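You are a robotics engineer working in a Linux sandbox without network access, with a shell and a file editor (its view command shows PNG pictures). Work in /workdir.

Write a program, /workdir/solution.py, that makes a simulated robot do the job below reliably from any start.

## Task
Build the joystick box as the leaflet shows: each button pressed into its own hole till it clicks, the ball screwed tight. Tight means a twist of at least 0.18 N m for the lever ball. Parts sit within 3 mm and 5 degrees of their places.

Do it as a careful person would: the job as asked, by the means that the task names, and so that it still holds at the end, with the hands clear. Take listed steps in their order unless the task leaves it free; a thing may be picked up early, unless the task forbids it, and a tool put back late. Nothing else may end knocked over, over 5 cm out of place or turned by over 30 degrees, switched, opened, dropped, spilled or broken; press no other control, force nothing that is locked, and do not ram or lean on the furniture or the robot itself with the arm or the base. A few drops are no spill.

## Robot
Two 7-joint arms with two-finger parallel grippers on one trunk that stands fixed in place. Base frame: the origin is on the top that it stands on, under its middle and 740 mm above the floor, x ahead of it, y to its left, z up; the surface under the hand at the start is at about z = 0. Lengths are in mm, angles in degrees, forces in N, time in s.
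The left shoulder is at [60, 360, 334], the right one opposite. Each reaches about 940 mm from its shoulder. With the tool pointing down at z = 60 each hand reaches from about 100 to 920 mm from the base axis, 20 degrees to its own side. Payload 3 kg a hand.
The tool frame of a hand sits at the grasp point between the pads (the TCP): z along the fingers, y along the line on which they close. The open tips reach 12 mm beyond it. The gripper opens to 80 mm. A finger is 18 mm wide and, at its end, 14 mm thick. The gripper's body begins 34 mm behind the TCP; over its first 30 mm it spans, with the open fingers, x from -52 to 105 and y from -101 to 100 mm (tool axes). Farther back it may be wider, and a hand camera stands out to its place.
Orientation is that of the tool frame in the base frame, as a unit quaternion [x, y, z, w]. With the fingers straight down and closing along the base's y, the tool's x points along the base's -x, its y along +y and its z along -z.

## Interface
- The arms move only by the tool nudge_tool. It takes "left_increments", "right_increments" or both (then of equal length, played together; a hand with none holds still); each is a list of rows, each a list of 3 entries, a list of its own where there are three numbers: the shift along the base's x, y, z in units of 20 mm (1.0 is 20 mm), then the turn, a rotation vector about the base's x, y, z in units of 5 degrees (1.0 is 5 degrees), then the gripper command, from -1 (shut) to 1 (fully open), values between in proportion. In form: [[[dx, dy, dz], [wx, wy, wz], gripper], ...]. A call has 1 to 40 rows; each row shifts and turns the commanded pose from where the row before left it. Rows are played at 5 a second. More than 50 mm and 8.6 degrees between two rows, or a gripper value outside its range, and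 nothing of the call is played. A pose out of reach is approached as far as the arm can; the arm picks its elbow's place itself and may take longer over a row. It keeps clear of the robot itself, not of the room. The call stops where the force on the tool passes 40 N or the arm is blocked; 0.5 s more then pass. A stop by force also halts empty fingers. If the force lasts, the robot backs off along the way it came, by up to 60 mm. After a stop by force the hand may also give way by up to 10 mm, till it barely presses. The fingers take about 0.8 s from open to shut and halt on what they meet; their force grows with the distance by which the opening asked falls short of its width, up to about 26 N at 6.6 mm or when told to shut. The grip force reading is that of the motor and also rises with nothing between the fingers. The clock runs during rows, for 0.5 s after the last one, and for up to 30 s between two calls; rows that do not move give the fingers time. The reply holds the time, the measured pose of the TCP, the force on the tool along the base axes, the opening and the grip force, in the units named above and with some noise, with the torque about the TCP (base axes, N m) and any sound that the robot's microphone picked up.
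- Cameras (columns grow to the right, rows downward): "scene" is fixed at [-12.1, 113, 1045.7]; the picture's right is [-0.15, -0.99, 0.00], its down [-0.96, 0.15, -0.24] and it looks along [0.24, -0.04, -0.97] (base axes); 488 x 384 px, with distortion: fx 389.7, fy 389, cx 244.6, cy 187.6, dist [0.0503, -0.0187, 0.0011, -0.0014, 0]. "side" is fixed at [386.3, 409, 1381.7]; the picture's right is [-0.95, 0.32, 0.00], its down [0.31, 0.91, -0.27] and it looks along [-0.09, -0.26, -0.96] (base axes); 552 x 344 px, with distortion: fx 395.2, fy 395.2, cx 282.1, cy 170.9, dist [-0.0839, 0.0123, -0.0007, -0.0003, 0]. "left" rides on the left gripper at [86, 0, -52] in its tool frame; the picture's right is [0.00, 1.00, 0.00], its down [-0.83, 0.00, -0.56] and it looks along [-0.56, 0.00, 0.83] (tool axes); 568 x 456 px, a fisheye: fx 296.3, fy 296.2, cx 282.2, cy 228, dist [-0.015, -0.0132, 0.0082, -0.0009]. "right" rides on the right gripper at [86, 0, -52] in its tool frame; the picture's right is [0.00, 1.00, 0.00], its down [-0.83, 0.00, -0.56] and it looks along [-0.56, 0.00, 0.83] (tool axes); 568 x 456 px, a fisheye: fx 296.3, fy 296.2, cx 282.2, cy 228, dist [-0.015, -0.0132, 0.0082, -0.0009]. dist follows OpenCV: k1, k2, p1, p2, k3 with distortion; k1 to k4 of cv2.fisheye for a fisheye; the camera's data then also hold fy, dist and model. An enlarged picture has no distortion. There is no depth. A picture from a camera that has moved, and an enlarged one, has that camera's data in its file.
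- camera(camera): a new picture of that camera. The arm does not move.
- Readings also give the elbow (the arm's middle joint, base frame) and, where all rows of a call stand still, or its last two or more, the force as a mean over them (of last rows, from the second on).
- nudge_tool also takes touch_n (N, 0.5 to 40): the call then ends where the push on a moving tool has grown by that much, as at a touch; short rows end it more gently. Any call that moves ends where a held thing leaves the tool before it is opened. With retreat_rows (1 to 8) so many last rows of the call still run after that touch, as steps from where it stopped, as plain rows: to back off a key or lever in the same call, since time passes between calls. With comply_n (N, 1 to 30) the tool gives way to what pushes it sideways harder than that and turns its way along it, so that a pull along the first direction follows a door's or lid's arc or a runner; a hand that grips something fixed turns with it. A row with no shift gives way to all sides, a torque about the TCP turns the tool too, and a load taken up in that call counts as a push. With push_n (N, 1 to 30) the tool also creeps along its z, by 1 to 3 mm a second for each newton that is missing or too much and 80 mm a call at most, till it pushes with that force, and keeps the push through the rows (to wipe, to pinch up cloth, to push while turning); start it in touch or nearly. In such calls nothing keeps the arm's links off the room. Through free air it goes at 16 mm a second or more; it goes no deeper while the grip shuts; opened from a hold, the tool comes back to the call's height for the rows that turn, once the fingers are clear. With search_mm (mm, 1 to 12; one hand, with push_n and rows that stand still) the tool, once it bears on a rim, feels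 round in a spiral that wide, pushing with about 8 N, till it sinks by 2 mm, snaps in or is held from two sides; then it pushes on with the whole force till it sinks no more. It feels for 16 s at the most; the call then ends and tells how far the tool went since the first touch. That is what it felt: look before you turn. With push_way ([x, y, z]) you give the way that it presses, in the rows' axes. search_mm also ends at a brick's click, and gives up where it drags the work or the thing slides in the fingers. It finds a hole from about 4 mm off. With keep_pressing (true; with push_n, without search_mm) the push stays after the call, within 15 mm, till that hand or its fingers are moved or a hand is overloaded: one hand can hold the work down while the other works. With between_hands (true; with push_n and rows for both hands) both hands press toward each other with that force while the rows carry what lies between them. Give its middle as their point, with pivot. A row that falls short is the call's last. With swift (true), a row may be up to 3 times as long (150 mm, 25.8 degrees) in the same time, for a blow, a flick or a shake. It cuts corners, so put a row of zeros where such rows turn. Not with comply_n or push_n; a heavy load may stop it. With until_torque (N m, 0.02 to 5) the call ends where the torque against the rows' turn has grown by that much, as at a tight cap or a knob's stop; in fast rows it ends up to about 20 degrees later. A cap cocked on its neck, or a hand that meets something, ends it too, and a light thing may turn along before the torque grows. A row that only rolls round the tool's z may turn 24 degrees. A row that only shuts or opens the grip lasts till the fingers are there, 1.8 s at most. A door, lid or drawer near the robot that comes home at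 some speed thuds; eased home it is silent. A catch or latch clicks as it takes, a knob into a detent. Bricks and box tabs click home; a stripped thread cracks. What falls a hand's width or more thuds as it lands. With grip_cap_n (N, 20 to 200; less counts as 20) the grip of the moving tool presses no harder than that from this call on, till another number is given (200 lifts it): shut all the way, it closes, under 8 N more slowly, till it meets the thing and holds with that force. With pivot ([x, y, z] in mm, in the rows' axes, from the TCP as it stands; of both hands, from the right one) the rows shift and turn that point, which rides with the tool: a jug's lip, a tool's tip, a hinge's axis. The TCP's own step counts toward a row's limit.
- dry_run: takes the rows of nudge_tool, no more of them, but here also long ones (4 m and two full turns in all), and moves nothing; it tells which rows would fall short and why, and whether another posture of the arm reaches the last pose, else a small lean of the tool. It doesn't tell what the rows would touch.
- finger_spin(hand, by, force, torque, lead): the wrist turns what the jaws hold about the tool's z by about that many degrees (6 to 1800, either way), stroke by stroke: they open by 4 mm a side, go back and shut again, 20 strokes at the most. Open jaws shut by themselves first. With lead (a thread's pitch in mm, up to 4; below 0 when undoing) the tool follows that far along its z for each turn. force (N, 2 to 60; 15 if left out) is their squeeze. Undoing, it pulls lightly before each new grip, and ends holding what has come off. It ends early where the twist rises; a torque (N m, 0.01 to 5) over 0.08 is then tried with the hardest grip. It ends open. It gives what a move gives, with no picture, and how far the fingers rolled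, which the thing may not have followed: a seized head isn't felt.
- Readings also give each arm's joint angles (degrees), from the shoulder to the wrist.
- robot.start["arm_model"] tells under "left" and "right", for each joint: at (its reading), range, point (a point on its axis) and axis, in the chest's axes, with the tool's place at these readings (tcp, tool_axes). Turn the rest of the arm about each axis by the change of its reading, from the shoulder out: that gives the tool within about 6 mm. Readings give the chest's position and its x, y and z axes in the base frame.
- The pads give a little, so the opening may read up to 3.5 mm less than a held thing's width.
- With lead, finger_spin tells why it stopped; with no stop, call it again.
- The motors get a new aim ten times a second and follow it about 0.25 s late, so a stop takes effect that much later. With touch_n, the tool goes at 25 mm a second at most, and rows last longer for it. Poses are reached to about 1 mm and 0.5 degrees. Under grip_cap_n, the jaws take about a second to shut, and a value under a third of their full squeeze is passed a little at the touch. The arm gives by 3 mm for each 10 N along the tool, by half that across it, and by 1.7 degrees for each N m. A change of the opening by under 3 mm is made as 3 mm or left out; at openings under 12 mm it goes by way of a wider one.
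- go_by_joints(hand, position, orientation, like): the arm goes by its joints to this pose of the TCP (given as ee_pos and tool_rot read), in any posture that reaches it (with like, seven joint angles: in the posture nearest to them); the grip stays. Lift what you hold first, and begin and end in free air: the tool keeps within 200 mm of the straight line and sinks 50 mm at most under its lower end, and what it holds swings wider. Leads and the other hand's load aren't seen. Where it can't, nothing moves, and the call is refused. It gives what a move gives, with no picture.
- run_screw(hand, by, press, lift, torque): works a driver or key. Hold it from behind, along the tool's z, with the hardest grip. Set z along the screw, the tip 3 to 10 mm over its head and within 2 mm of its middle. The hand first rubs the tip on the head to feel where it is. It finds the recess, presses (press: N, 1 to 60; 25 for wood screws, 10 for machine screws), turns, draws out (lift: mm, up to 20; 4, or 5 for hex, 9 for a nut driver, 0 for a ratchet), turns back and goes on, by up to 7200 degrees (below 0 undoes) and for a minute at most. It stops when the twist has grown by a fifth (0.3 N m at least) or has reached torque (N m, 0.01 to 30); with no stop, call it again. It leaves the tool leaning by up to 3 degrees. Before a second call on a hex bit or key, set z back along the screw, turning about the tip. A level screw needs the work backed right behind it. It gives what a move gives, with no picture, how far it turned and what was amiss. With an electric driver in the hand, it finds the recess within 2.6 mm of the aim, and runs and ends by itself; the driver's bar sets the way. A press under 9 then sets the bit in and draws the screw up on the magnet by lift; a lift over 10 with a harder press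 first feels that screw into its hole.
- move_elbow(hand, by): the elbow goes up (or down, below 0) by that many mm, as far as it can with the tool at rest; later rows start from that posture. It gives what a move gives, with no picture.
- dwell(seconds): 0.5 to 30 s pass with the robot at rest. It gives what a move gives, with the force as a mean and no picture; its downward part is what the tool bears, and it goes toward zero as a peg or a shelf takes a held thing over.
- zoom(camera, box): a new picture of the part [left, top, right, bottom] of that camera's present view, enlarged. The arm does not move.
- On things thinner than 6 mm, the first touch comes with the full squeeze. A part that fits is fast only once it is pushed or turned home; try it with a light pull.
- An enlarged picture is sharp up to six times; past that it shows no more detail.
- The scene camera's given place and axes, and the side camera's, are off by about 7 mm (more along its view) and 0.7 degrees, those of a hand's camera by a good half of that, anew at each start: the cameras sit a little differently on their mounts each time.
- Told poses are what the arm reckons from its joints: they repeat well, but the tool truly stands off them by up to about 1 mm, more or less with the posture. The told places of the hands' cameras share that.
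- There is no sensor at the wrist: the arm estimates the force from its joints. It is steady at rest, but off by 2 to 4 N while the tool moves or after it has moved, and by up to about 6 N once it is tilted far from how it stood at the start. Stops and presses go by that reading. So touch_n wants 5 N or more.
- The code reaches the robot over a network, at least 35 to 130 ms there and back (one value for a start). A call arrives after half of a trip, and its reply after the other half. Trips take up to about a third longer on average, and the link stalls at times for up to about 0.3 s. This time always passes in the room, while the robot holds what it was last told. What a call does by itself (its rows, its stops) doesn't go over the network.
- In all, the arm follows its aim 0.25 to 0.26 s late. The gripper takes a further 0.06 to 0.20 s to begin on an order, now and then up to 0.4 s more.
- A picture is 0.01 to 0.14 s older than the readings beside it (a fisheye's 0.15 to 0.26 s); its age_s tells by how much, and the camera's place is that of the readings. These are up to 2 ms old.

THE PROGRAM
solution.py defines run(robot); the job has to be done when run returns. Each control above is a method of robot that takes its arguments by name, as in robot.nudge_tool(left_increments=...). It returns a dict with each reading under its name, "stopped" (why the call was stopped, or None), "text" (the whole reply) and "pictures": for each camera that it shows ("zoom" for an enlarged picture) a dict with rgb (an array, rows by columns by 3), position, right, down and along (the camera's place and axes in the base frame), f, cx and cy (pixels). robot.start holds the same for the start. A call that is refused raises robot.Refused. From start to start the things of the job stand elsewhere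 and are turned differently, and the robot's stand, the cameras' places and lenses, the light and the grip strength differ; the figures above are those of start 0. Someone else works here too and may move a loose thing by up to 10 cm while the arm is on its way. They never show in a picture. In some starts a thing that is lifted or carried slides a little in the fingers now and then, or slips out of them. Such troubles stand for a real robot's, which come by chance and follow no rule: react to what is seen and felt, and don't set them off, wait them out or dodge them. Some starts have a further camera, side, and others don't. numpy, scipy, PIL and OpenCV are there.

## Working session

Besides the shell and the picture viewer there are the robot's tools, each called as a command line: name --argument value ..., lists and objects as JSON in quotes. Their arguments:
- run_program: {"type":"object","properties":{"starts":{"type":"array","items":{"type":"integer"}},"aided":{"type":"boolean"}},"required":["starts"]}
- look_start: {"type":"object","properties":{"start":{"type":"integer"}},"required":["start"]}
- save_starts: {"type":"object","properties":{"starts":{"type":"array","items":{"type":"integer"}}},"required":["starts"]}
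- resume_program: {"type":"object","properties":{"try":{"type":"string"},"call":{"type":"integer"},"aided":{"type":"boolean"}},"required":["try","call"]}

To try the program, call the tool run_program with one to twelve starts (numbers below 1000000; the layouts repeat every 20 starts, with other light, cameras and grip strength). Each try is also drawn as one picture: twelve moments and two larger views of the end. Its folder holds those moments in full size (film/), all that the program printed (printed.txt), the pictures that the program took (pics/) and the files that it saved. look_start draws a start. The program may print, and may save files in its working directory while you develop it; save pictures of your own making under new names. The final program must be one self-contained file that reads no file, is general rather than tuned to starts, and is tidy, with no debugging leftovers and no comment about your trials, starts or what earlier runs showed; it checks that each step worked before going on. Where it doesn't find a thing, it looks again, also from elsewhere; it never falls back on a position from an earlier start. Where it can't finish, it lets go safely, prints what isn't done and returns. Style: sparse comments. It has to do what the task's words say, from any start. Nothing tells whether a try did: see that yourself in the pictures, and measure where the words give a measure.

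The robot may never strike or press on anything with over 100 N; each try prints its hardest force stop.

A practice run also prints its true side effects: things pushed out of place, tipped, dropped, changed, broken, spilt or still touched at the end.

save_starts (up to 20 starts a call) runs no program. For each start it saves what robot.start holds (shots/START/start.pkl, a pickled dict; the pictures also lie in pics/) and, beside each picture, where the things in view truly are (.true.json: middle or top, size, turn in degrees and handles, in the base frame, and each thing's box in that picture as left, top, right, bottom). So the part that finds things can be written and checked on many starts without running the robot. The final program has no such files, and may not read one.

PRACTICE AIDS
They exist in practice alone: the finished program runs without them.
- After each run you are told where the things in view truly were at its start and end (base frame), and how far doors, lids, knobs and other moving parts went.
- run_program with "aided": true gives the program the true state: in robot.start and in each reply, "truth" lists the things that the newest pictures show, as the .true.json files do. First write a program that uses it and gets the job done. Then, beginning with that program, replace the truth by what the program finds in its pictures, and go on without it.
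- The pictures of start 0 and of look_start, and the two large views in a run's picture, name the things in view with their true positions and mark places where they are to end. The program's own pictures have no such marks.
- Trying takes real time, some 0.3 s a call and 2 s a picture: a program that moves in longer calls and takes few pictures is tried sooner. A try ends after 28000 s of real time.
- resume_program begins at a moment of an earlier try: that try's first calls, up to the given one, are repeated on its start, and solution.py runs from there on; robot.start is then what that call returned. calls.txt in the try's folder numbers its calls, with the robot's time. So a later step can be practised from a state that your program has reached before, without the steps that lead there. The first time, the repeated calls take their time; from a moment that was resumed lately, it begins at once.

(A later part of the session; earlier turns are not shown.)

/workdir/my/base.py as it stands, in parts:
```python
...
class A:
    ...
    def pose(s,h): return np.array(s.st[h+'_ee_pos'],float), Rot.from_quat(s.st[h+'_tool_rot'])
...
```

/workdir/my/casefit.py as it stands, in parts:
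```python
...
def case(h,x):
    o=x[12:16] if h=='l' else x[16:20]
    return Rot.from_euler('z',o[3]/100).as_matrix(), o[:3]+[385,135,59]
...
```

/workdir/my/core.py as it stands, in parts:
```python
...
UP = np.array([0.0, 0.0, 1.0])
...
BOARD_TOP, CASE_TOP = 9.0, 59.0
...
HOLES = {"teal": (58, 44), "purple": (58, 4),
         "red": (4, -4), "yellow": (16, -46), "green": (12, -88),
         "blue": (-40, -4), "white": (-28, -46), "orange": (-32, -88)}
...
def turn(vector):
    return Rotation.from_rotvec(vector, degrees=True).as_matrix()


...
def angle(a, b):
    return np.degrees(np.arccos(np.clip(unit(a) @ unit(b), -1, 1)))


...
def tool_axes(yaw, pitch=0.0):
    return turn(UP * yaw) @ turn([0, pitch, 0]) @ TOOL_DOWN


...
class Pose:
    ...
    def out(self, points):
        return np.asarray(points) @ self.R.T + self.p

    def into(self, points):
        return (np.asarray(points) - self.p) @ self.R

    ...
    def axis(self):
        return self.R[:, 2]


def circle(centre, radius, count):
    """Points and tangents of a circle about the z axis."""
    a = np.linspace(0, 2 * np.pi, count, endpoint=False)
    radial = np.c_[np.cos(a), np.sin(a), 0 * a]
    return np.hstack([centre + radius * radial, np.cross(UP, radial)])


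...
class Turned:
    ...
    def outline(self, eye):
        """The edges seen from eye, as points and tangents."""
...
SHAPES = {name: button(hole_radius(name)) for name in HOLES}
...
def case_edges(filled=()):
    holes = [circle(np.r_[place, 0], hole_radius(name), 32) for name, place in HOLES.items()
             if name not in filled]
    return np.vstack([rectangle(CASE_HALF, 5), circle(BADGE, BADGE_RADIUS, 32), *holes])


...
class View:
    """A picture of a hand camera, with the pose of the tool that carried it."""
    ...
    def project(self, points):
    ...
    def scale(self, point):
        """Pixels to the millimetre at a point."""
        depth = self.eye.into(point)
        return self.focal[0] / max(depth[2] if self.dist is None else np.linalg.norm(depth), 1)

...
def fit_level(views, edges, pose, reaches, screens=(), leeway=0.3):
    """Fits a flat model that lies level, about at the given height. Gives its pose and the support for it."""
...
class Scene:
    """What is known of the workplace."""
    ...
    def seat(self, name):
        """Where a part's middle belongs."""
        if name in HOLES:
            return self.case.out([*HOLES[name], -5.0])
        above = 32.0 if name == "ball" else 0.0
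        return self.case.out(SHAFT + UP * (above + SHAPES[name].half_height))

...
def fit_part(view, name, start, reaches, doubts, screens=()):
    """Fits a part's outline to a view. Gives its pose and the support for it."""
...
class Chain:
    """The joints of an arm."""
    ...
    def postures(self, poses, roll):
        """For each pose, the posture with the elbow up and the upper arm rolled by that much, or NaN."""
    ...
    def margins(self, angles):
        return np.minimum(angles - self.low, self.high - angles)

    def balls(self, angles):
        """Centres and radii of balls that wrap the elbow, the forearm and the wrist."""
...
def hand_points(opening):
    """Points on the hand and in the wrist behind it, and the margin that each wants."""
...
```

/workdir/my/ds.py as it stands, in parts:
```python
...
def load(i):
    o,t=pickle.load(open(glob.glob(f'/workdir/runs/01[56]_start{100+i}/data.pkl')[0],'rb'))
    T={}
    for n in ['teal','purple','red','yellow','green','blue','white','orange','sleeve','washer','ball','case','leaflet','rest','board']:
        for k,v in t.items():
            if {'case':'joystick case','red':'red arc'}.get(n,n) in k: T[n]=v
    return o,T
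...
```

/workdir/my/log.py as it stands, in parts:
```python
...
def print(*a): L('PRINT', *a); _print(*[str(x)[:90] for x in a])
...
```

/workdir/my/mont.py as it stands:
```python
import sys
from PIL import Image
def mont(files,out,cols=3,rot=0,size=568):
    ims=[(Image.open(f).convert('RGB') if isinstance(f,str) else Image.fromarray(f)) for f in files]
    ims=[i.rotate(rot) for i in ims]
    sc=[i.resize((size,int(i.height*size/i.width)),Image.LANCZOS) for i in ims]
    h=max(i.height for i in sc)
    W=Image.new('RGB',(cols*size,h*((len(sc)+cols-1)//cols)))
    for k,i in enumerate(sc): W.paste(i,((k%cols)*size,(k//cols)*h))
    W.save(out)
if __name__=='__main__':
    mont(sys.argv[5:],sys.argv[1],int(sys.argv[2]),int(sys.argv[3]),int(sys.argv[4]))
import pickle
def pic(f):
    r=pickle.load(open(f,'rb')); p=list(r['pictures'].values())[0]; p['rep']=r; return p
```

```bash
cd /workdir/runs && awk -F'[][ ]' '$2>=530' 027_start301/log.txt | cut -c1-200 | head -50; echo ======; awk -F'[][ ]' '$2>=515 && $2<=560' 027_start313/log.txt | cut -c1-200 | head -40
```

```text
[530 668]      nudge_tool {'touch_n': 10} [324.9, 310.9, 29.1] F [-0.2, 1.1, 0.5] w 50.0 None  []
[530 668]     settled [ 0.4 -0.6 -0.4] aim [0. 0. 0.] rot [-0.1 -0.  -0.1]
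[533 673] PICKED washer right w 36.0 lean 5 q [ 67.   48.7   3.6  79.6  -9.1  54.4 -59.2]
[539 677]   held [-0.7 -0.   7. ] -> [-0.8  0.   7.2] lean 5.1 -> 5.0 sup 0.61 err [-0.  -0.5  0.3] tilt 0.2 0
[539 677]   case [386.1  84.1  58.7] 0.1 sup 0.91 err [0.1 0.1]
[544 683]     settled [ 0.5 -0.6  0.6] aim [-0.3 -0.1  0.6] rot [-0.  -0.2  0.2]
[545 685]      nudge_tool {'touch_n': 7} [374.5, 172.3, 98.9] F [0.1, 0.8, 1.3] w 36.0 None stopped in row 7 (right hand): TOUCH; the commanded  []
[546 704]      nudge_tool {'push_n': 6, 'search_mm': 4, 'push_way': [0, 0, -1]} [375.1, 171.2, 71.9] F [1.5, 0.6, 5.2] w 36.0 None  [[1.3, -0.2, -0.1]]
[548 707]     short right [-1.3 -1.  -2.6] [0. 0. 0.]
[549 707]   over seat -0.5807074841714623 0.59 true [ 1.1 -1.1  0.3] 0
[560 723]   examine ball like [363.1 412.3  25.6] tilt 0 sup 0.94 err [ 0.1  0.3 -0.4] 0
[562 726]      nudge_tool {'touch_n': 10} [363.1, 412.0, 24.7] F [0.9, 0.5, 1.5] w 47.3 None  []
[562 726]     settled [-0.  -0.3  0.1] aim [0. 0. 0.] rot [ 0.2  0.  -0.2]
[565 732] PICKED ball left w 33.0 lean 5 q [  1.7  -3.9 -12.2 168.3  -5.6  20.5  -5.4]
[574 740]      nudge_tool {'touch_n': 6} [473.9, 534.7, 15.5] F [0.7, -1.3, 1.9] w 33.0 None  []
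[576 743] SET DOWN [479.3 534.5  79.4]
[582 747]   examine ball like [474.1 534.9  16.5] tilt 0 sup 0.85 err [ 0.1  0.9 -0.5] 0
[584 751]      nudge_tool {'touch_n': 10} [474.0, 534.5, 15.0] F [1.0, 0.9, -0.2] w 47.3 None  []
[584 751]     settled [-0.1 -0.4 -0.5] aim [ 0.  0. -0.] rot [-0.2 -0.1 -0.1]
[587 756] PICKED ball left w 33.0 lean -0 q [-23.7  13.1   0.7 146.7   0.   20.2 -45.6]
[594 763]   held [ 0.1  0.  -1.5] -> [ 0.6  0.1 -2.3] lean -0.2 -> -0.2 sup 0.77 err [0.2 0.5 0.9] tilt 0.1 1
[594 763]   case [386.6  83.4  58.9] -0.0 sup 0.86 err [-0.4  0.4]
[595 764]     settled [ 0.  -0.1 -0.5] aim [0. 0. 0.] rot [-0.1 -0.1 -0.1]
[596 766]      nudge_tool {'touch_n': 7} [374.8, 171.2, 109.9] F [1.4, -0.1, 1.4] w 33.0 None stopped in row 5 (left hand): TOUCH; the commanded p []
[597 831]      finger_spin {'hand': 'left', 'by': 1800, 'force': 15, 'torque': 0.25, 'lead': 1.0} [374.2, 171.6, 106.1] F [1.0, 0.1, 1.1] w 51.3 None  [1060.0]
[598 877]      finger_spin {'hand': 'left', 'by': 1800, 'force': 15, 'torque': 0.25, 'lead': 1.0} [375.2, 171.0, 104.6] F [1.3, -0.4, 0.0] w 51.0 None the twist at the wrist rose to the torque asked f
[601 880]   over seat 0.28298419810178643 0.89 true [-0.7 -0.4 -0.4] 0
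[602 883] END 11 cpu 85
======
[519 683]   examine washer like [325.  210.4  22.1] tilt 0 sup 0.81 err [ 0.  -0.6  0.1] 0
[521 687]      nudge_tool {'touch_n': 10} [324.6, 211.1, 29.3] F [1.8, -0.3, 0.2] w 49.7 None  []
[521 687]     settled [-0.2  0.1 -0.2] aim [0. 0. 0.] rot [-0.  -0.1 -0.3]
[524 692] PICKED washer right w 36.5 lean 5 q [ 61.2  34.4   5.3 105.3  -9.7  44.4 -38.8]
[530 696]   held [ 0.2 -0.   7.4] -> [ 0.4 -0.1  7.5] lean 5.1 -> 5.1 sup 0.65 err [-0.4 -0.8  0.1] tilt 0.2 0
[530 696]   case [384.6 -15.9  58.7] -0.5 sup 0.90 err [-1.4 -0.9]
[535 702]     settled [0.5 0.3 0.8] aim [ 0.3 -0.   1. ] rot [-0.1  0.1  0.2]
[536 704]      nudge_tool {'touch_n': 7} [373.7, 73.5, 98.6] F [0.8, 1.2, -0.3] w 36.5 None stopped in row 7 (right hand): TOUCH; the commanded  []
[537 709]      nudge_tool {'push_n': 6, 'search_mm': 4, 'push_way': [0, 0, -1]} [373.3, 74.7, 95.6] F [-0.5, -0.1, -0.5] w 36.4 None stopped in row 3 (right hand): it sank and bears again, or is held 
[539 710]   held [ 0.4 -0.1  7.5] -> [ 0.4 -0.1  7.5] lean 5.1 -> 5.1 sup 0.24 err [ 0.2 -0.7 -0.2] tilt 0.2 29
[539 710] PRINT the washer does not go over the sleeve
[545 719]   examine ball  [354.5 374.2  25.5] tilt 0 sup 0.84 err [ 0.5  1.2 -0.5] 0
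[545 719] SURVEY missing ['washer']
[553 728]   held [ 0.4 -0.1  7.5] -> [ 0.4 -0.1  7.5] lean 5.1 -> 5.1 sup 0.24 err [-0.1 -0.4 -0.5] tilt 0.1 29
[553 728] PRINT the washer does not go over the sleeve
[558 736]   examine ball  [353.8 374.   25.5] tilt 0 sup 0.84 err [-0.2  1.  -0.5] 0
[558 736] SURVEY missing ['washer']
```

```bash
cd /workdir/runs && awk -F'[][ ]' '$2>=610' 027_start314/log.txt | cut -c1-220 | grep -v "no route" | head -50; echo ======; grep -v " dry " 027_start304/log.txt | grep -E "PRINT|SURVEY|PICKED|thud|SET DOWN" | cut -c1-200;  echo ======; grep -v " dry " 027_start318/log.txt | grep -E "PRINT|SURVEY|PICKED|thud|SET DOWN" | cut -c1-200; grep " dry " 027_start318/log.txt | tail -60 | cut -c1-200 | awk 'NR%12==0'
```

```text
[615 810]   held [0.3 0.  7.4] -> [-0.1  0.3  7.4] lean 5.1 -> 4.5 sup 0.63 err [-0.8  1.2 -0.1] tilt 0.6 1
[615 810]   case [336.3  85.1  58.8] 0.1 sup 0.91 err [0.3 0.1]
[616 811]     settled [ 0.2 -0.1 -0.1] aim [0. 0. 0.] rot [-0.  -0.2  0. ]
[617 814]      nudge_tool {'touch_n': 7} [324.1, 174.0, 79.0] F [-0.2, -0.5, -0.3] w 36.5 None  []
[620 817]   over seat 0.015238621430377464 0.62 true [ 0.9 -0.1  0.2] 0
[633 830]   examine ball like [289.9 436.7  25.9] tilt 0 sup 0.90 err [-0.1  0.7 -0.1] 0
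[635 833]      nudge_tool {'touch_n': 10} [289.9, 437.0, 24.8] F [0.6, -1.2, 0.4] w 46.4 None  []
[635 833]     settled [-0.   0.3 -0.1] aim [0. 0. 0.] rot [-0.1 -0.2 -0.1]
[638 838] PICKED ball right w 33.1 lean -20 q [ 53.2  63.2  28.1  67.5 -19.4  38.1 -27.7]
[643 849]     short right [-217.2  625.2  -23.8] [-0.  -2.2 72.8]
[647 851]     short right [-226.7  579.9  -31.4] [ 1.2 -1.7 78.1]
[651 852]     short right [-128.4  733.8   11. ] [  1.2   0.7 101.1]
[655 855]     short right [-184.4  574.3  -15.4] [ 1.  -2.  63.9]
[659 856]     short right [-99.8 112.8 -10. ] [3.6 3.1 2.5]
[663 858]     short right [-164.9  658.1   -1.2] [ 1.3 -1.1 19.8]
[667 870]     short right [-129.6  730.4    8.8] [ 7.2 -3.3 86.3]
[671 871]     short right [-129.4  731.9   11.7] [ 7.4 -2.8 71.8]
[675 873]     short right [-126.1  732.8   16.2] [ 7.8 -2.  56.6]
[675 873] PRINT there is no place to put the ball part down
[676 873]     short right [-68.7 584.7 -96.5] [ 46.6 -36.9  93.3]
[677 874]     short left [ 79.9  70.  109.9] [  0.3 -32.2   0. ]
[679 874] SURVEY missing ['ball']
[683 882]      nudge_tool {} [344.4, 112.1, 104.6] F [0.1, -1.2, 1.3] w 33.1 None stopped in row 18 (right hand): the force on the tool passed its limit at 50 N ( []
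[683 882] PRINT stopped in row 18 (right hand): the force on the tool passed its limit at 50 N (the readings are from after the stop); the commanded pose is now the measured one
[686 889] SURVEY missing ['ball']
[697 906]      nudge_tool {'touch_n': 6} [501.3, -415.2, 15.6] F [-0.2, -0.9, 0.6] w 33.1 None  []
[699 909] SET DOWN [ 479.7 -421.3   76.1]
[711 921]   examine ball like [ 501.  -414.4   16.5] tilt 0 sup 0.83 err [ 1.   0.6 -0.5] 0
[713 924]      nudge_tool {'touch_n': 10} [500.8, -414.5, 15.6] F [0.7, -0.3, 0.7] w 47.0 None  []
[713 924]     settled [-0.2 -0.1  0.1] aim [0. 0. 0.] rot [ 0.  -0.1  0.2]
[716 930] PICKED ball right w 33.6 lean -0 q [ 23.9  14.4 -27.6 147.3  19.   21.  -58.4]
[722 939]   held [-0.3 -0.  -1.2] -> [ 0.1  0.2 -1.5] lean -0.1 -> -0.1 sup 0.78 err [-0.2  1.2  0. ] tilt 0.2 0
[722 939]   case [332.5   7.5  59. ] 1.4 sup 0.91 err [0.5 0.5]
[725 943]     settled [-0.2  0.2 -0.4] aim [-0.5  0.5 -0.2] rot [ 0.1 -0.2 -0. ]
[726 945]      nudge_tool {'touch_n': 7} [318.1, 95.8, 110.4] F [-0.1, -1.9, 0.4] w 33.6 None stopped in row 5 (right hand): TOUCH; the commanded  []
[727 1011]      finger_spin {'hand': 'right', 'by': 1800, 'force': 15, 'torque': 0.25, 'lead': 1.0} [317.8, 95.2, 107.0] F [0.4, -0.2, 0.7] w 51.6 None  [1060.0]
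[728 1065]      finger_spin {'hand': 'right', 'by': 1800, 'force': 15, 'torque': 0.25, 'lead': 1.0} [317.8, 94.6, 105.3] F [-0.2, -1.3, -0.2] w 51.6 None the twist at the wrist rose to the torque asked for [364.0]
[731 1068]   over seat 0.9064329339037158 0.90 true [-0.4 -0.2 -0.5] 0
[736 1076] END 11 cpu 150
======
[81 89] SURVEY missing []
[93 117] PICKED teal right w 26.8 lean -0 q [ 21.9   6.8   3.4 151.3  -0.7  21.8 -45. ]
[131 162] PICKED purple right w 27.0 lean 0 q [ 41.3   8.7   3.  148.3  -1.7  23.  -43.6]
[179 221] PICKED red left w 32.8 lean -0 q [ 71.1  29.6   1.  113.   -0.5  37.4 -46.8]
[213 261] PICKED yellow left w 32.8 lean -0 q [ 51.1  27.4  -0.8 116.9   0.5  35.6 -47.9]
[250 301] PICKED green left w 32.8 lean -0 q [ 64.7   1.    4.1 159.9   0.3  19.  -59. ]
[283 337] PICKED blue left w 32.8 lean 0 q [ 57.5  31.1   3.3 110.3  -2.8  38.7 -44.8]
[286 340]      nudge_tool {} [353.3, -10.5, 152.3] F [0.4, 0.5, -0.5] w 0.0 thud stopped in row 9 (left hand): the held thing left the tool; the commanded pose i []
[286 340] PRINT the blue part slipped out of the fingers
[300 349] SURVEY missing []
[316 381] PICKED blue left w 32.8 lean -0 q [ 50.5  16.5   2.9 135.7  -1.6  27.7 -55.5]
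[351 420] PICKED white left w 32.8 lean 0 q [ 50.1  31.   31.1 119.3 -26.6  36.5 -44.9]
[391 465] PICKED orange left w 32.8 lean 0 q [ 61.6  37.6   2.8  98.7  -2.6  43.9 -44.5]
[394 468] PRINT the orange part slipped out of the fingers
[403 476] SURVEY missing []
[417 497] PICKED orange left w 32.8 lean -0 q [ 49.1  16.8   6.6 135.2  -4.1  28.  -57.9]
[685 618] PRINT the sleeve part cannot be reached
[691 623] SURVEY missing []
[704 646] PICKED sleeve right w 14.0 lean -10 q [ 61.1  59.6   4.8  61.4 -13.4  51.9  47.7]
[748 695] PICKED washer right w 36.5 lean -0 q [ 40.5  68.9  55.3  68.4 -55.1  68.8 -47.3]
[787 746] PICKED ball left w 33.5 lean 15 q [-24.7  -5.2  -1.3 167.7  -1.9  32.4  -1.7]
[797 759]      nudge_tool {} [368.8, -96.3, 158.2] F [-1.8, 1.1, -1.3] w 4.0 thud stopped in row 6 (left hand): the held thing left the tool; the commanded pose i []
[797 759] PRINT the ball part slipped out of the fingers
[804 768] SURVEY missing []
[819 790] PICKED ball right w 33.0 lean -0 q [ 33.7   0.8  18.8 164.   -1.1  15.1 -43.9]
======
[71 79] SURVEY missing []
[84 110] PICKED teal right w 26.9 lean 0 q [ 31.7   0.3  10.7 160.7  -0.2  19.2 -45.1]
[122 156] PICKED purple right w 26.9 lean -0 q [ 40.3  10.   -0.8 146.1   0.7  24.  -43.8]
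[163 209] PICKED red left w 32.8 lean 0 q [ 60.8  24.1   6.8 122.8  -5.3  33.3 -40.4]
[204 259] PICKED yellow left w 32.8 lean 0 q [ 51.3  42.7  28.3  98.  -26.6  46.3 -52.5]
[244 310] PICKED green left w 32.8 lean 25 q [ 67.9   0.9   0.9 160.2  34.7  38.6  25.6]
[281 356] PICKED blue left w 32.8 lean 0 q [ 46.1  40.6   2.3  93.3  -1.9  46.3 -45.6]
[332 408] PICKED white left w 32.8 lean -15 q [ 68.3  28.4  11.3 119.5  18.6  29.6 -89.5]
[370 455] PICKED orange left w 32.8 lean 0 q [ 55.   33.5   5.5 106.2  -4.7  40.5 -42.5]
[407 500] PICKED sleeve left w 12.8 lean -0 q [  0.1   7.3   0.8 150.9  -0.1  21.7 -47.4]
[662 617] PRINT the washer part cannot be reached
[668 624] SURVEY missing []
[686 650] PICKED washer right w 36.2 lean 5 q [ 70.   62.3   1.4  54.2  -4.5  67.5 -35.2]
[718 696] PICKED ball left w 32.8 lean 0 q [ -9.8   6.    0.3 155.8  -0.1  18.2 -47.2]
[589 588]     dry righ row 1: the arm would meet the other arm; short by 358.0 mm and 93.0 degrees; another posture of the arm reaches the last pose)
[607 595]     dry righ row 1: the arm would meet the other arm; short by 359.0 mm and 71.0 degrees; another posture of the arm reaches the last pose)
[625 602]     dry righ row 1: the arm would meet the other arm; short by 360.0 mm and 160.0 degrees; another posture of the arm reaches the last pose)
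[643 609]     dry righ row 1: the arm would meet the other arm; short by 360.0 mm and 160.0 degrees; another posture of the arm reaches the last pose)
[661 616]     dry righ row 1: the arm would meet the other arm; short by 360.0 mm and 177.0 degrees; another posture of the arm reaches the last pose)
```

```bash
cd /workdir/my && cat ds.py | head -40; ls; cat > ld.py <<'EOF'
import pickle,glob,re,sys,numpy as np,cv2
import core; from core import *
np.set_printoptions(precision=2, suppress=True, linewidth=200)
PP=lambda t: t and Pose(*t)
def mkview(d):
    v=View.__new__(View); v.__dict__.update(d); v.rgb=cv2.imdecode(d['rgb'],1); v.light=cv2.GaussianBlur((v.rgb/np.float32(255))**2.2,(0,0),0.9)
    v.tool=Pose(*d['tool']); v.eye=Pose(*d['eye']); v.screens=[(v.tool,a,b) for a,b in d['screens']]; return v
def mkscene(d):
    s=Scene(); s.case,s.board,s.leaflet=PP(d['case']),PP(d['board']),PP(d['leaflet']); s.fitted=list(d['fitted'])
    if d.get('rest'): s.rest=(PP(d['rest'][0]),d['rest'][1])
    s.loose={n:PP(p) for n,p in d.get('loose',{}).items()}; return s
def draw(v,name,pose,im=None,k=1,col=(0,255,0)):
    im=cv2.resize(v.rgb,None,fx=k,fy=k,interpolation=cv2.INTER_CUBIC) if im is None else im
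    if pose is not None:
        e=SHAPES[name].outline(pose.into(v.eye.p))
        for x,y in (v.project(pose.out(e[:,:3]))+.5)*k-.5: cv2.circle(im,(int(round(x)),int(round(y))),1,col,-1)
    return im
def sheet(ims,path,cols=4,size=400):
    ims=[cv2.resize(i,(size,int(size*i.shape[0]/i.shape[1])),interpolation=cv2.INTER_AREA) for i in ims]; h=max(i.shape[0] for i in ims)
    ims=[np.pad(i,((0,h-i.shape[0]),(0,0),(0,0))) for i in ims]; ims+=[ims[0]*0]*(-len(ims)%cols)
    cv2.imwrite(path,np.vstack([np.hstack(ims[i:i+cols]) for i in range(0,len(ims),cols)])[...,::-1])
def dumps(*pre):
    for p in pre:
        for d in sorted(glob.glob(f'/workdir/runs/{p}*')):
            try: D=pickle.load(open(d+'/dump.pkl','rb'))
            except FileNotFoundError: continue
            for e in D: e['run']=d.split('/')[-1]; yield e
EOF
cat > w1.py <<'EOF'
from ld import *
ims=[];seen=set()
for e in dumps('027'):
    if e['kind']=='held' and e['name']=='washer' and e['run'] not in seen:
        seen.add(e['run']); v=mkview(e['view']); sc=mkscene(e); p=v.tool@PP(e['pose'])
        im=draw(v,'washer',p); draw(v,'sleeve',Pose(sc.seat('sleeve'),np.eye(3)),im,col=(255,0,0)); ims.append(im); print(e['run'],v.rgb.shape,v.scale(p.p))
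sheet(ims[:6],'/tmp/a.png',3,520)
EOF
python3 w1.py
```

```text
import sys,pickle,glob; sys.path.insert(0,'/workdir/my')
import numpy as np
from mont import mont
def load(i):
    o,t=pickle.load(open(glob.glob(f'/workdir/runs/01[56]_start{100+i}/data.pkl')[0],'rb'))
    T={}
    for n in ['teal','purple','red','yellow','green','blue','white','orange','sleeve','washer','ball','case','leaflet','rest','board']:
        for k,v in t.items():
            if {'case':'joystick case','red':'red arc'}.get(n,n) in k: T[n]=v
    return o,T
import cv2
def draw(v,items,S=1,gain=1.3):
    im=cv2.resize(v.rgb,None,fx=S,fy=S,interpolation=cv2.INTER_CUBIC); im=np.clip(im*gain,0,255).astype(np.uint8)
    for P,col in items:
        for q in v.project(P):
            x,y=int(round((q[0]+.5)*S-.5)),int(round((q[1]+.5)*S-.5))
            if abs(x)<9999 and abs(y)<9999: cv2.rectangle(im,(x,y),(x+1,y+1),col,-1)
    return im
alltruth.txt
base.py
build.py
cal.pkl
casefit.pkl
casefit.py
core.py
drop.py
ds.py
e1.py
e2.py
e3.py
e4.py
e5.py
e6.py
e7.py
e8.py
e9.py
ed1.py
ed2.py
ed3.py
ed4.py
ed5.py
ed6.py
ed7.py
fits.pkl
fk.py
geo.py
hands.png
log.py
m1.png
m2.png
meas.py
mont.py
o1.py
o10.py
o11.py
o12.py
o13.py
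o2.py
o3.py
o4.py
o5.py
o6.py
o7.py
o8.py
o9.py
p1.py
p2.py
p3.py
pl1.py
rec.py
rep.py
scenes.pkl
scenes0.png
scenes1.png
showdry.py
sim.py
sim2.py
src_cartesian
sub.py
t_body.py
t_collect.py
t_elbow.py
t_joint.py
t_wall.py
tab.py
truth.py
w1.py
w2.py
027_start301 (568, 568, 3) 3.0969738851904953
027_start304 (568, 568, 3) 3.0266955644053737
027_start306 (568, 568, 3) 3.3865134759105207
027_start308 (568, 568, 3) 3.5191112264928743
027_start310 (568, 568, 3) 3.0209320941537645
027_start311 (568, 568, 3) 3.186283873000874
027_start313 (568, 568, 3) 3.3760017843546266
027_start314 (568, 568, 3) 3.4977538215720876
027_start316 (568, 568, 3) 3.3189211233044484
027_start318 (568, 568, 3) 3.3148916451575685
```

View /tmp/a.png

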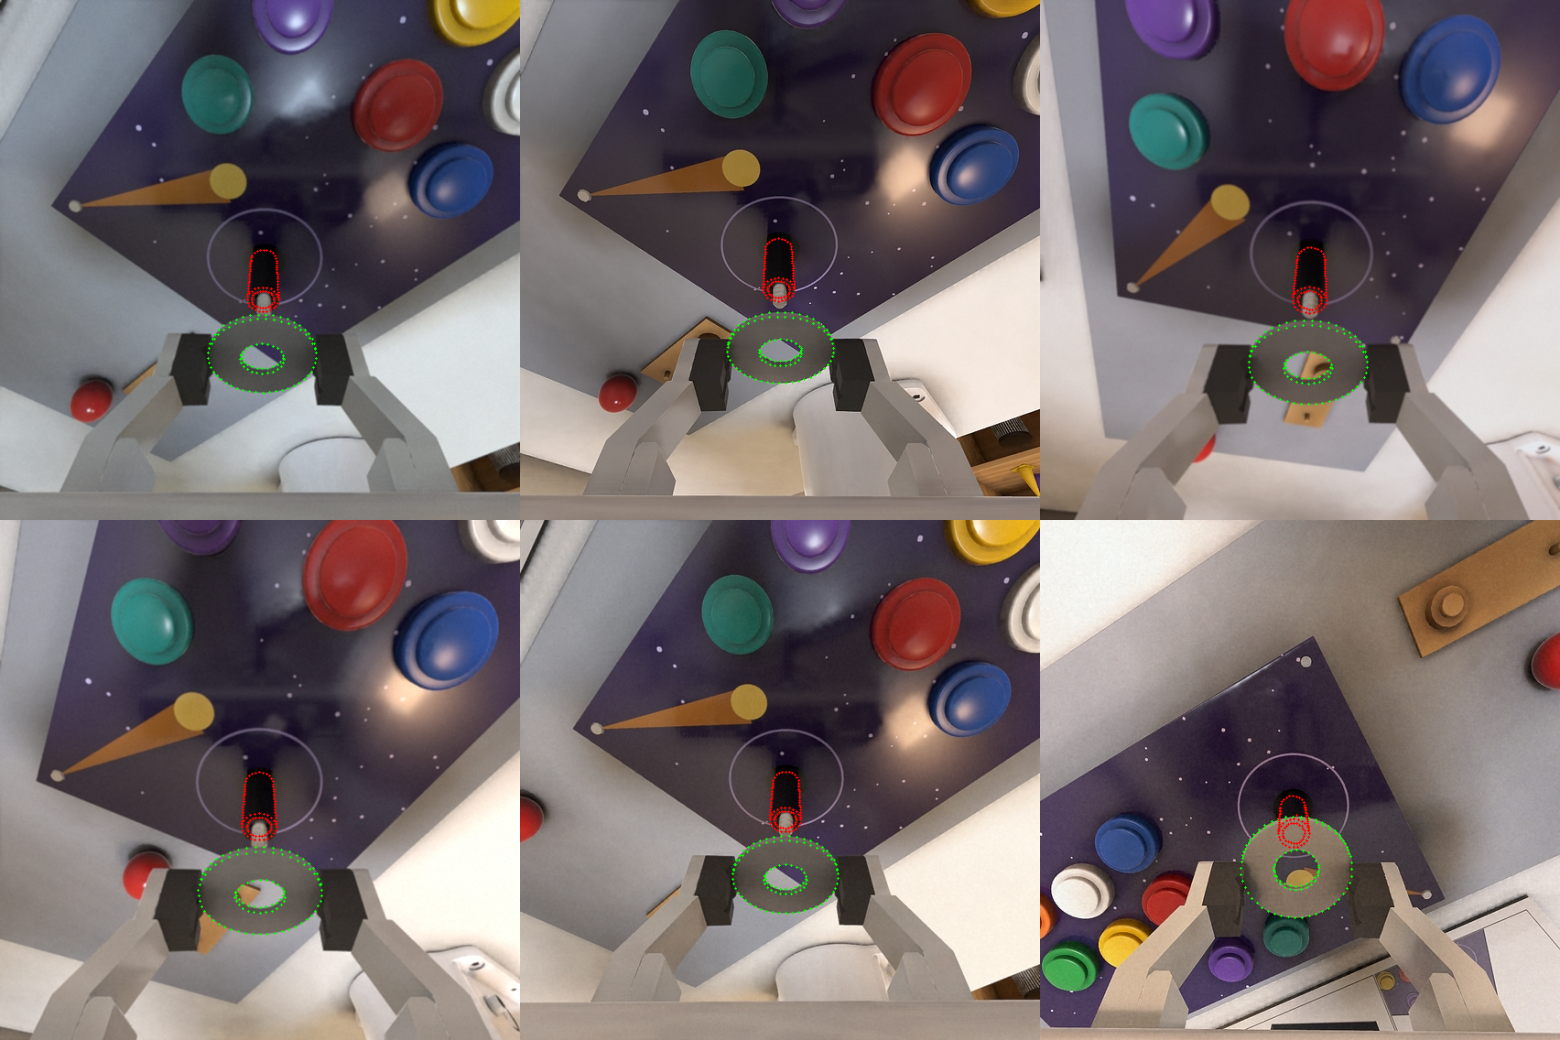

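```bash
cd /workdir/my && cat > pk.py <<'EOF'
from ld import *
np.set_printoptions(precision=0)
st=pickle.load(open('/workdir/shots/0/start.pkl','rb')); 
for h,s in (('left',1),('right',-1)):
    c=Chain(st,h); print(c.low,c.high)
    for p,yaw,pitch in (((480,340,480),0,0),((540,380,800),0,-70),((560,380,850),0,-90),((500,380,760),0,-50),((480,380,720),0,-35),((520,380,900),0,-90)):
        T=Pose(np.array([p[0],s*p[1],p[2]],float),tool_axes(yaw,pitch)); q=c.postures([T],0); 
        if np.isnan(q).any(): print(p,pitch,'nan'); continue
        b,r=c.balls(q); P=T.out(hand_points(80)[0])
        print(h,p,pitch,q[0],'margin',c.margins(q).min().round(),'elbow',b[0,:2].mean(0),'wrist',b[0,3],'hand x',P[:,0].max().round(),'z',P[:,2].min().round())
EOF
python3 pk.py
```

```text
[-164.  -99. -164.   40. -164.  -33. -209.] [164.  99. 164. 174. 164. 179. 119.]
left (480, 340, 480) 0 [  3. -25.   0. 122.  -0.  83.   3.] margin 52.0 elbow [  1. 363. 655.] wrist [392. 344. 687.] hand x 532.0 z 468.0
left (540, 380, 800) -70 [ -3. -34.   0. 114.   5.  30.  -5.] margin 60.0 elbow [-49. 355. 642.] wrist [316. 372. 788.] hand x 554.0 z 713.0
left (560, 380, 850) -90 [ -1. -29.   0. 115.  10.   5. -10.] margin 38.0 elbow [-23. 359. 650.] wrist [353. 365. 763.] hand x 572.0 z 745.0
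left (500, 380, 760) -50 [ -3. -36.   0. 110.   3.  57.  -4.] margin 63.0 elbow [-59. 353. 638.] wrist [285. 374. 826.] hand x 515.0 z 701.0
left (480, 380, 720) -35 [ -4. -34.   0. 106.   2.  73.  -4.] margin 65.0 elbow [-49. 353. 642.] wrist [289. 375. 839.] hand x 498.0 z 688.0
left (520, 380, 900) -90 [ -2. -33.   0. 109.   8.  13.  -8.] margin 46.0 elbow [-42. 357. 644.] wrist [313. 368. 813.] hand x 532.0 z 795.0
[-164.  -99. -164.   40. -164.  -33. -209.] [164.  99. 164. 174. 164. 179. 119.]
right (480, 340, 480) 0 [  3. -25.   0. 123.  -0.  83.   3.] margin 51.0 elbow [   1. -363.  655.] wrist [ 392. -344.  687.] hand x 532.0 z 468.0
right (540, 380, 800) -70 [ -3. -34.   0. 114.   5.  30.  -5.] margin 60.0 elbow [ -49. -355.  642.] wrist [ 315. -372.  788.] hand x 554.0 z 713.0
right (560, 380, 850) -90 [ -1. -29.   0. 115.  10.   5. -10.] margin 38.0 elbow [ -23. -359.  650.] wrist [ 353. -364.  763.] hand x 572.0 z 745.0
right (500, 380, 760) -50 [ -4. -36.   0. 110.   3.  57.  -4.] margin 63.0 elbow [ -59. -352.  638.] wrist [ 285. -374.  826.] hand x 515.0 z 701.0
right (480, 380, 720) -35 [ -4. -34.   0. 106.   2.  73.  -4.] margin 65.0 elbow [ -50. -353.  642.] wrist [ 289. -374.  839.] hand x 498.0 z 688.0
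right (520, 380, 900) -90 [ -2. -33.   0. 110.   8.  13.  -8.] margin 46.0 elbow [ -42. -356.  644.] wrist [ 313. -368.  813.] hand x 532.0 z 795.0
```

View /workdir/runs/027_start314/film.png

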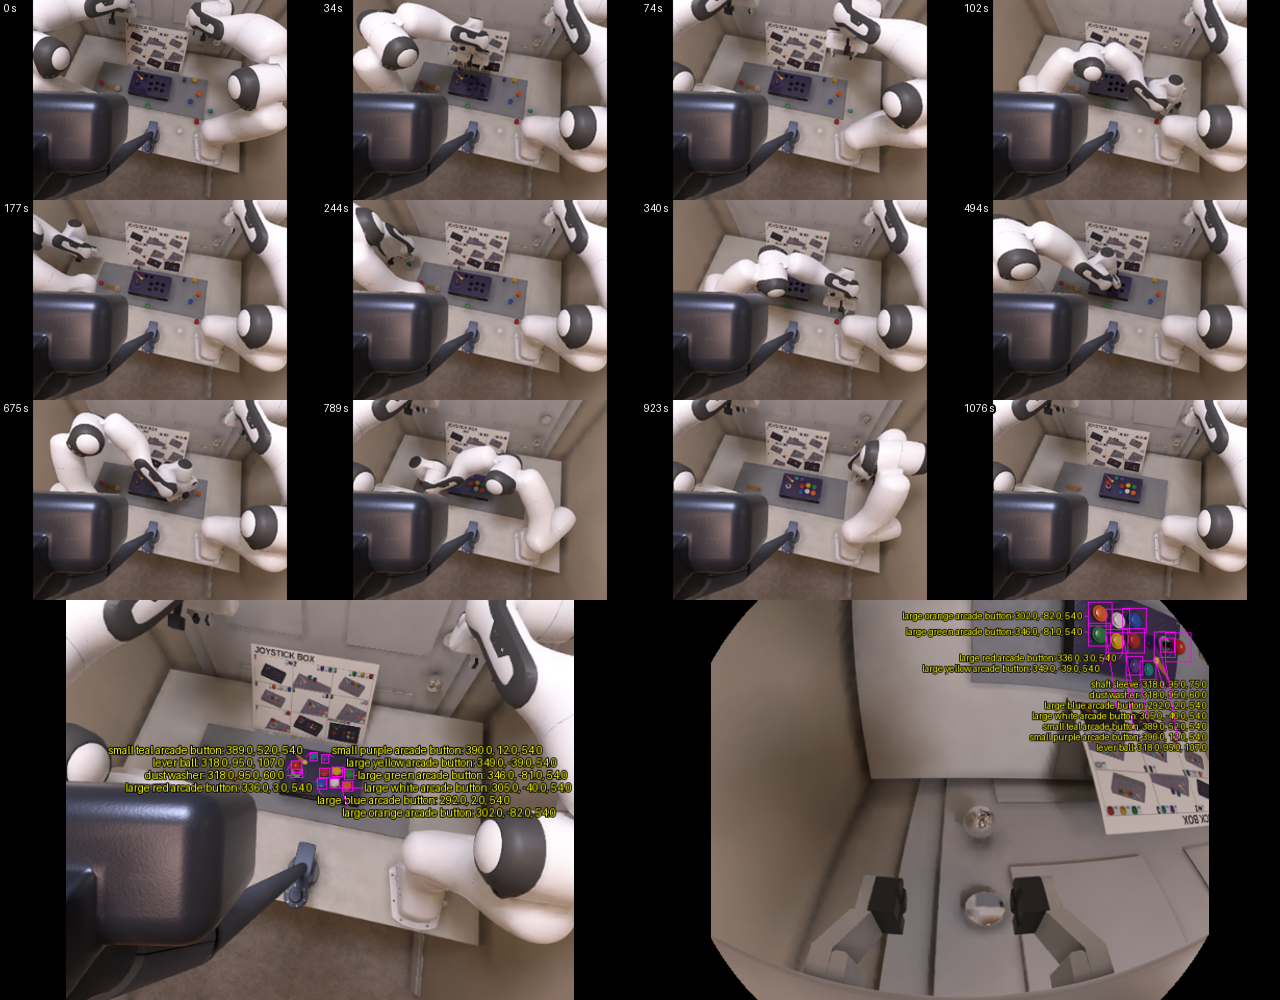

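```bash
cd /workdir/my && cat > w2.py <<'EOF'
from ld import *
ims=[];seen=set()
for e in dumps('024','025','027'):
    if e['kind']=='held' and e['name']=='washer' and e['run'] not in seen:
        seen.add(e['run']); v=mkview(e['view']); sc=mkscene(e); held=PP(e['pose']); p=v.tool@held
        sc.case,_=fit_level([v], case_edges(list(HOLES)), Pose(np.r_[sc.case.p[:2], CASE_TOP], sc.case.R), (6, 4, 2, 1.2, 1), [(p,-SHAPES['washer'].half_size,SHAPES['washer'].half_size)], leeway=1)
        seat=sc.seat('sleeve')
        s,sup=fit_part(v,'sleeve',Pose(seat,np.eye(3)),(2,1.5,1,.7),lambda q:np.r_[(q.p-seat)/[1,1,.1],q.axis[:2]/.01],[(p,-SHAPES['washer'].half_size,SHAPES['washer'].half_size)])
        L=[l for l in open(f"/workdir/runs/{e['run']}/log.txt") if e['n']<=int(l[1:].split()[0])<=e['n']+9 and 'nudge_tool' in l]
        pos=[np.array(eval(re.search(r'\} (\[.*?\])',l).group(1))) for l in L]
        goal=sc.seat('washer')-v.tool.R@held.p
        T=lambda d:(np.r_[d[:2],0]@v.tool.R)[:2]
        print(e['run'][4:],f'sleeve off {T(s.out([0,0,16])-seat)} sup {sup:.2f} | z {sc.case.p[2]:.1f}',[(T(q-goal).round(1).tolist(),float(q[2])) for q in pos[:2]])
        c=v.project(seat+UP*20).astype(int); k=4; im=draw(v,'sleeve',s,k=k,col=(0,255,0)); im=np.clip(im*1.6,0,255).astype(np.uint8); ims.append(im[(c[1]-50)*k:(c[1]+50)*k,(c[0]-50)*k:(c[0]+50)*k])
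sheet(ims[:12],'/tmp/a.png',6,260)
EOF
python3 w2.py
```

```text
start200 sleeve off [-0.37  0.28] sup 0.49 | z 58.8 [([-0.3, -0.1], 99.1), ([0.9, 2.7], 72.2)]
start205 sleeve off [-0.55 -0.18] sup 0.53 | z 59.2 [([0.4, -0.6], 98.7), ([-0.5, -0.3], 98.6)]
start204 sleeve off [-0.49 -0.  ] sup 0.52 | z 58.8 [([-0.0, -0.4], 102.9), ([-1.1, -0.6], 71.6)]
start207 sleeve off [ 0.05 -0.16] sup 0.54 | z 59.4 [([0.3, -0.2], 98.6), ([-1.6, -0.5], 72.1)]
start209 sleeve off [ 0.16 -0.17] sup 0.50 | z 59.3 [([0.1, -0.3], 99.0), ([-2.0, -0.7], 72.0)]
start215 sleeve off [ 0.01 -0.03] sup 0.52 | z 59.5 [([-0.2, -0.1], 98.4), ([-1.6, -0.3], 72.5)]
start217 sleeve off [-0.21 -0.09] sup 0.51 | z 59.2 [([0.0, 0.2], 79.8)]
start219 sleeve off [-0.05 -0.17] sup 0.50 | z 58.8 [([0.0, -0.1], 78.9)]
start301 sleeve off [-0.23 -0.04] sup 0.47 | z 58.7 [([0.1, -0.6], 98.9), ([1.3, -0.2], 71.9)]
start304 sleeve off [-0.33  0.06] sup 0.50 | z 58.9 [([0.4, 0.2], 79.4)]
start306 sleeve off [-0.42 -0.09] sup 0.45 | z 58.1 [([-0.1, -0.0], 79.5)]
start308 sleeve off [-0.46  0.08] sup 0.51 | z 59.2 [([-0.4, -1.0], 98.7), ([-0.8, 0.7], 72.4)]
start310 sleeve off [-0.03 -0.22] sup 0.50 | z 59.1 [([-0.6, -0.8], 96.0), ([0.8, -0.2], 95.7)]
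start311 sleeve off [0.07 0.1 ] sup 0.33 | z 59.4 [([-0.1, 0.2], 102.9), ([0.9, 0.4], 74.0)]
start313 sleeve off [ 0.12 -0.43] sup 0.51 | z 58.7 [([-0.1, -0.8], 98.6), ([-1.4, -0.7], 95.6)]
start314 sleeve off [ 0.14 -0.11] sup 0.52 | z 58.8 [([-0.1, -0.3], 79.0)]
start316 sleeve off [-0.47  0.4 ] sup 0.49 | z 59.2 [([-0.2, 0.4], 79.3)]
start318 sleeve off [0.13 0.16] sup 0.51 | z 58.8 [([-0.8, -0.5], 99.1), ([-0.9, 0.7], 72.0)]
```

View /tmp/a.png

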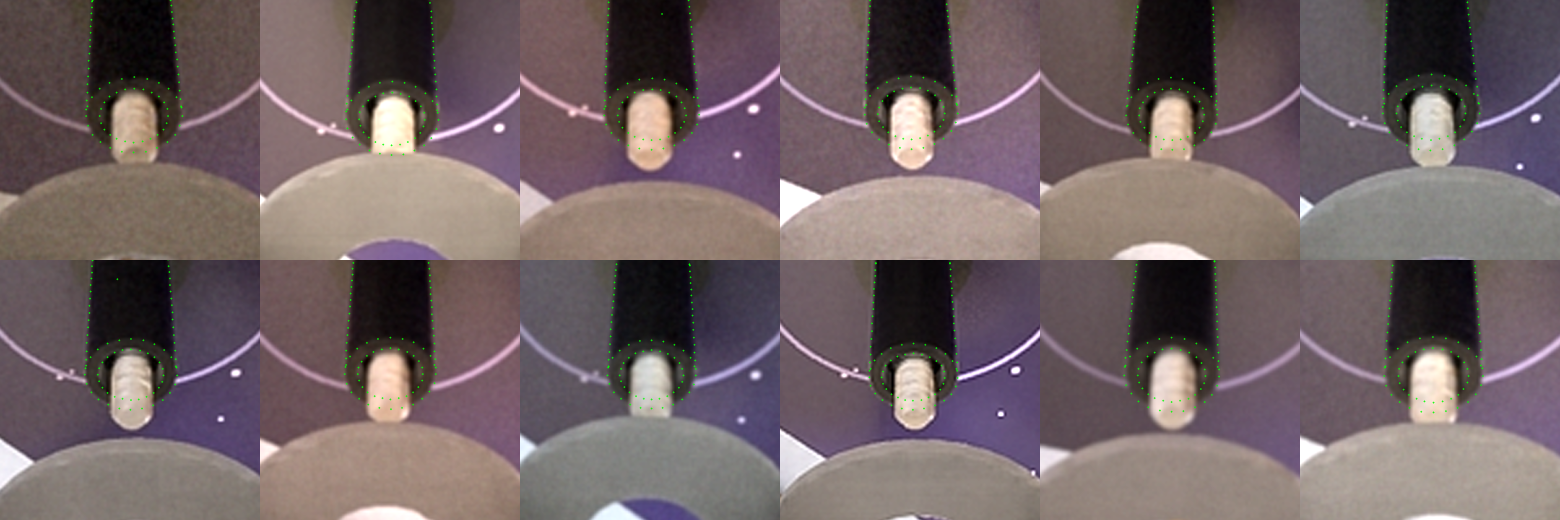

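```bash
cd /workdir/my && grep -B7 "not gripped" ../runs/026_start222/log.txt | cut -c1-200; grep -h "DROPPED AT" ../runs/026*/log.txt; cat > u1.py <<'EOF'
from ld import *
ims=[]
for e in dumps('026','025','024'):
    t=e['truth'].get(e.get('name'))
    if e['kind']=='close' and t[1] and t[1]>100:
        v=mkview(e['view']); print(e['run'],e['n'],e['name'],t, PP(e['pose']).p, angle(PP(e['pose']).axis,UP)); ims.append(v.rgb); ims.append(draw(v,e['name'],Pose(PP(e['pose']).p if angle(PP(e['pose']).axis,UP)>170 else t[0],turn([180,0,0]))))
sheet(ims[:12],'/tmp/a.png',4,390)
EOF
python3 u1.py
```

```text
[269 307]   examine orange  [ 330.2 -391.7   15. ] tilt 0 sup 0.82 err [-0.8 -0.7 -0. ] 0
[270 307]   examine white  [ 229.3 -126.    24. ] tilt 0 sup 0.68 err [ 0.3  1.  -0. ] 0
[270 307]   examine washer  [ 226.5 -123.9   16.5] tilt 20 sup 0.46 err [ -98.5 -434.9   -5.5] 0
[270 307] SURVEY missing []
[282 334]   examine red like [ 137.8 -214.5   15. ] tilt 0 sup 0.86 err [-0.2  0.5  0. ] 0
[284 338]      nudge_tool {'touch_n': 10} [138.1, -214.3, 28.1] F [-1.9, -0.4, -0.8] w 45.9 None  []
[284 338]     settled [0.3 0.1 0.1] aim [0. 0. 0.] rot [ 0.2 -0.1 -0.1]
[287 342] PRINT the red part was not gripped
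[91 110] DROPPED AT [376. -49.  74.] 0
[174 203] DROPPED AT [538.  11.  20.] 79
[380 410] DROPPED AT [397.  -2.  71.] 96
[523 621] DROPPED AT [ 474. -131.   24.] 0
[95 116] DROPPED AT [ 461. -125.   22.] 83
[231 306] DROPPED AT [493.  41.  24.] 0
[323 410] DROPPED AT [ 287. -148.   25.] 83
[616 741] DROPPED AT [ 432. -125.   24.] 0
[723 859] DROPPED AT [264.  -8.  25.] 83
[891 1087] DROPPED AT [ 373. -186.   24.] 0
[1011 1214] DROPPED AT [183. -68.  15.] 180
026_start222 616 green (array([277.,  46.,  24.]), 180) [277.21  49.21  28.35] 59.725206118120674
026_start222 622 green (array([277.,  46.,  24.]), 180) [277.6   45.91  24.11] 179.92015713415134
026_start223 431 red (array([614., 421.,  15.]), 180) [614.85 421.34  15.  ] 0.010303149464555152
026_start223 552 red (array([614., 421.,  15.]), 180) [613.3  416.91  14.97] 0.0006059188920748628
026_start223 1057 white (array([183., -68.,  15.]), 180) [182.39 -68.07  15.12] 179.97914002667753
025_start215 453 sleeve (array([425., 583.,  16.]), 180) [425.52 583.08  15.97] 0.02175519943967507
```

View /tmp/a.png

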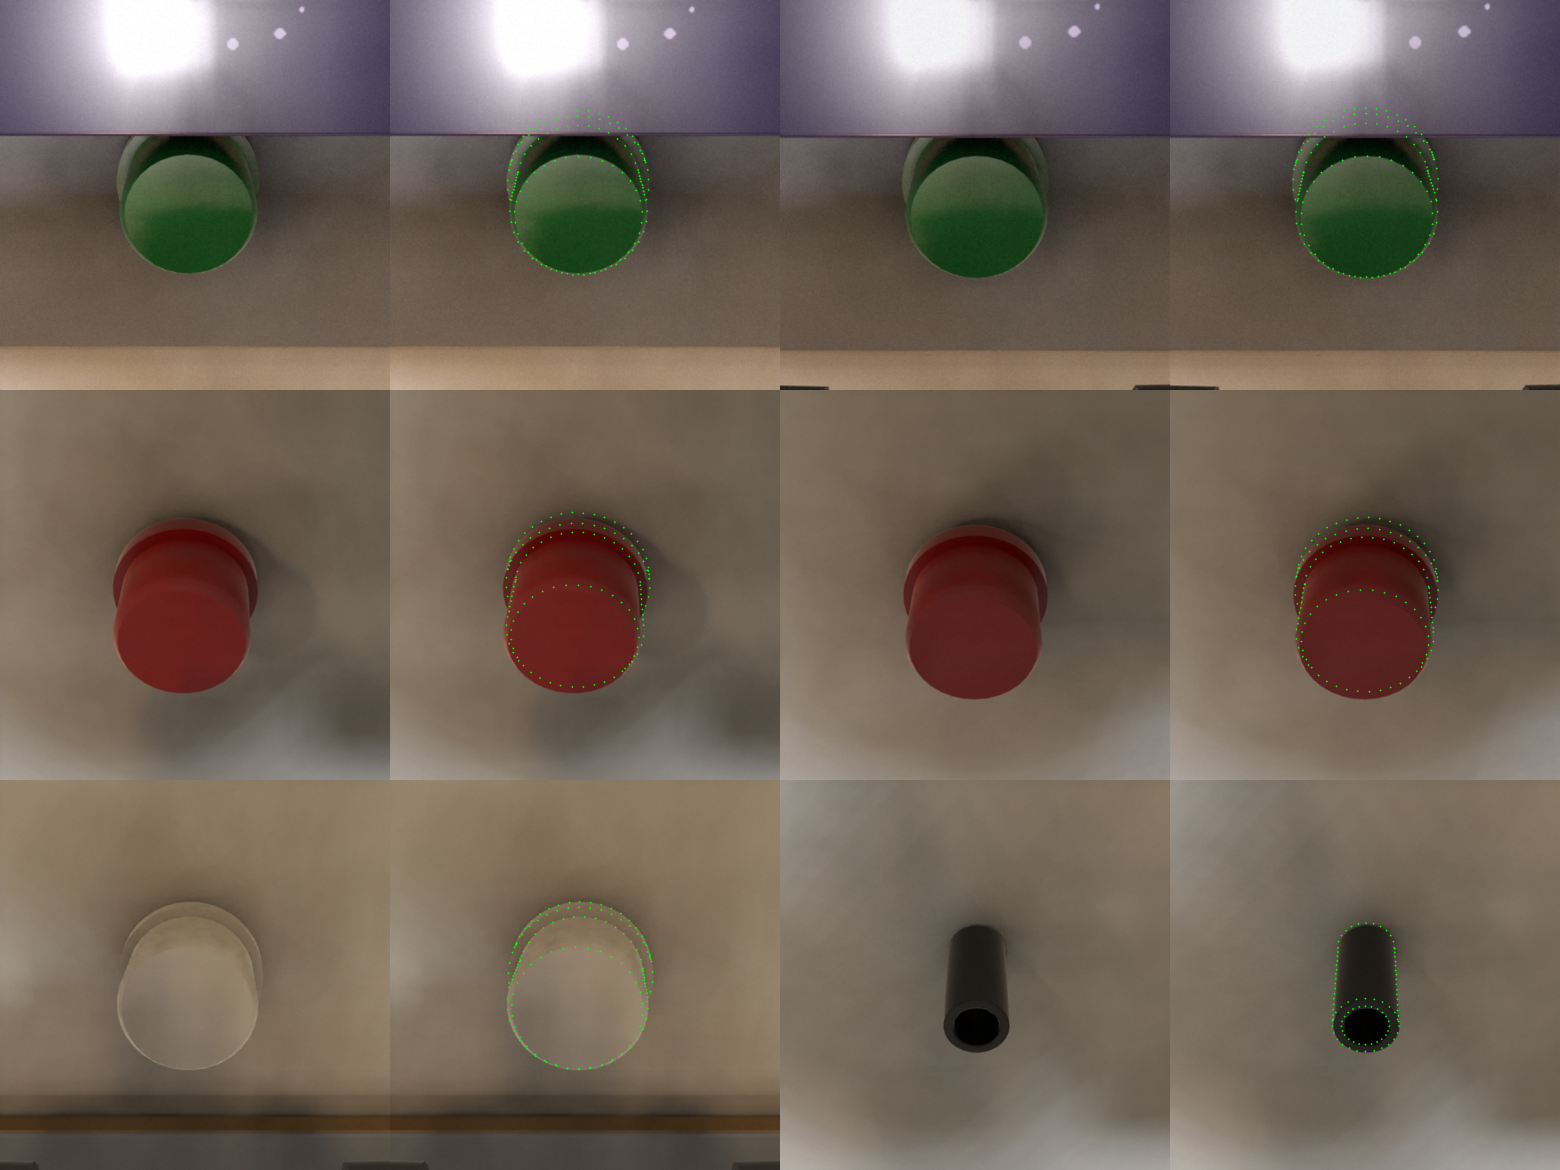

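```bash
cd /workdir/my && cat > u2.py <<'EOF'
from ld import *
ims=[]
for e in dumps('027','026','025','024'):
    t=e['truth'].get(e.get('name'))
    if e['kind']=='close' and t[1] and 40<t[1]<100 and e['name'] in HOLES:
        v=mkview(e['view']); im=v.rgb.copy(); cv2.putText(im,e['run'][-3:]+e['name'],(10,60),0,2,(255,255,255),3); ims.append(im)
print(len(ims)); sheet(ims[:40],'/tmp/a.png',8,190)
EOF
python3 u2.py
```

```text
41
```

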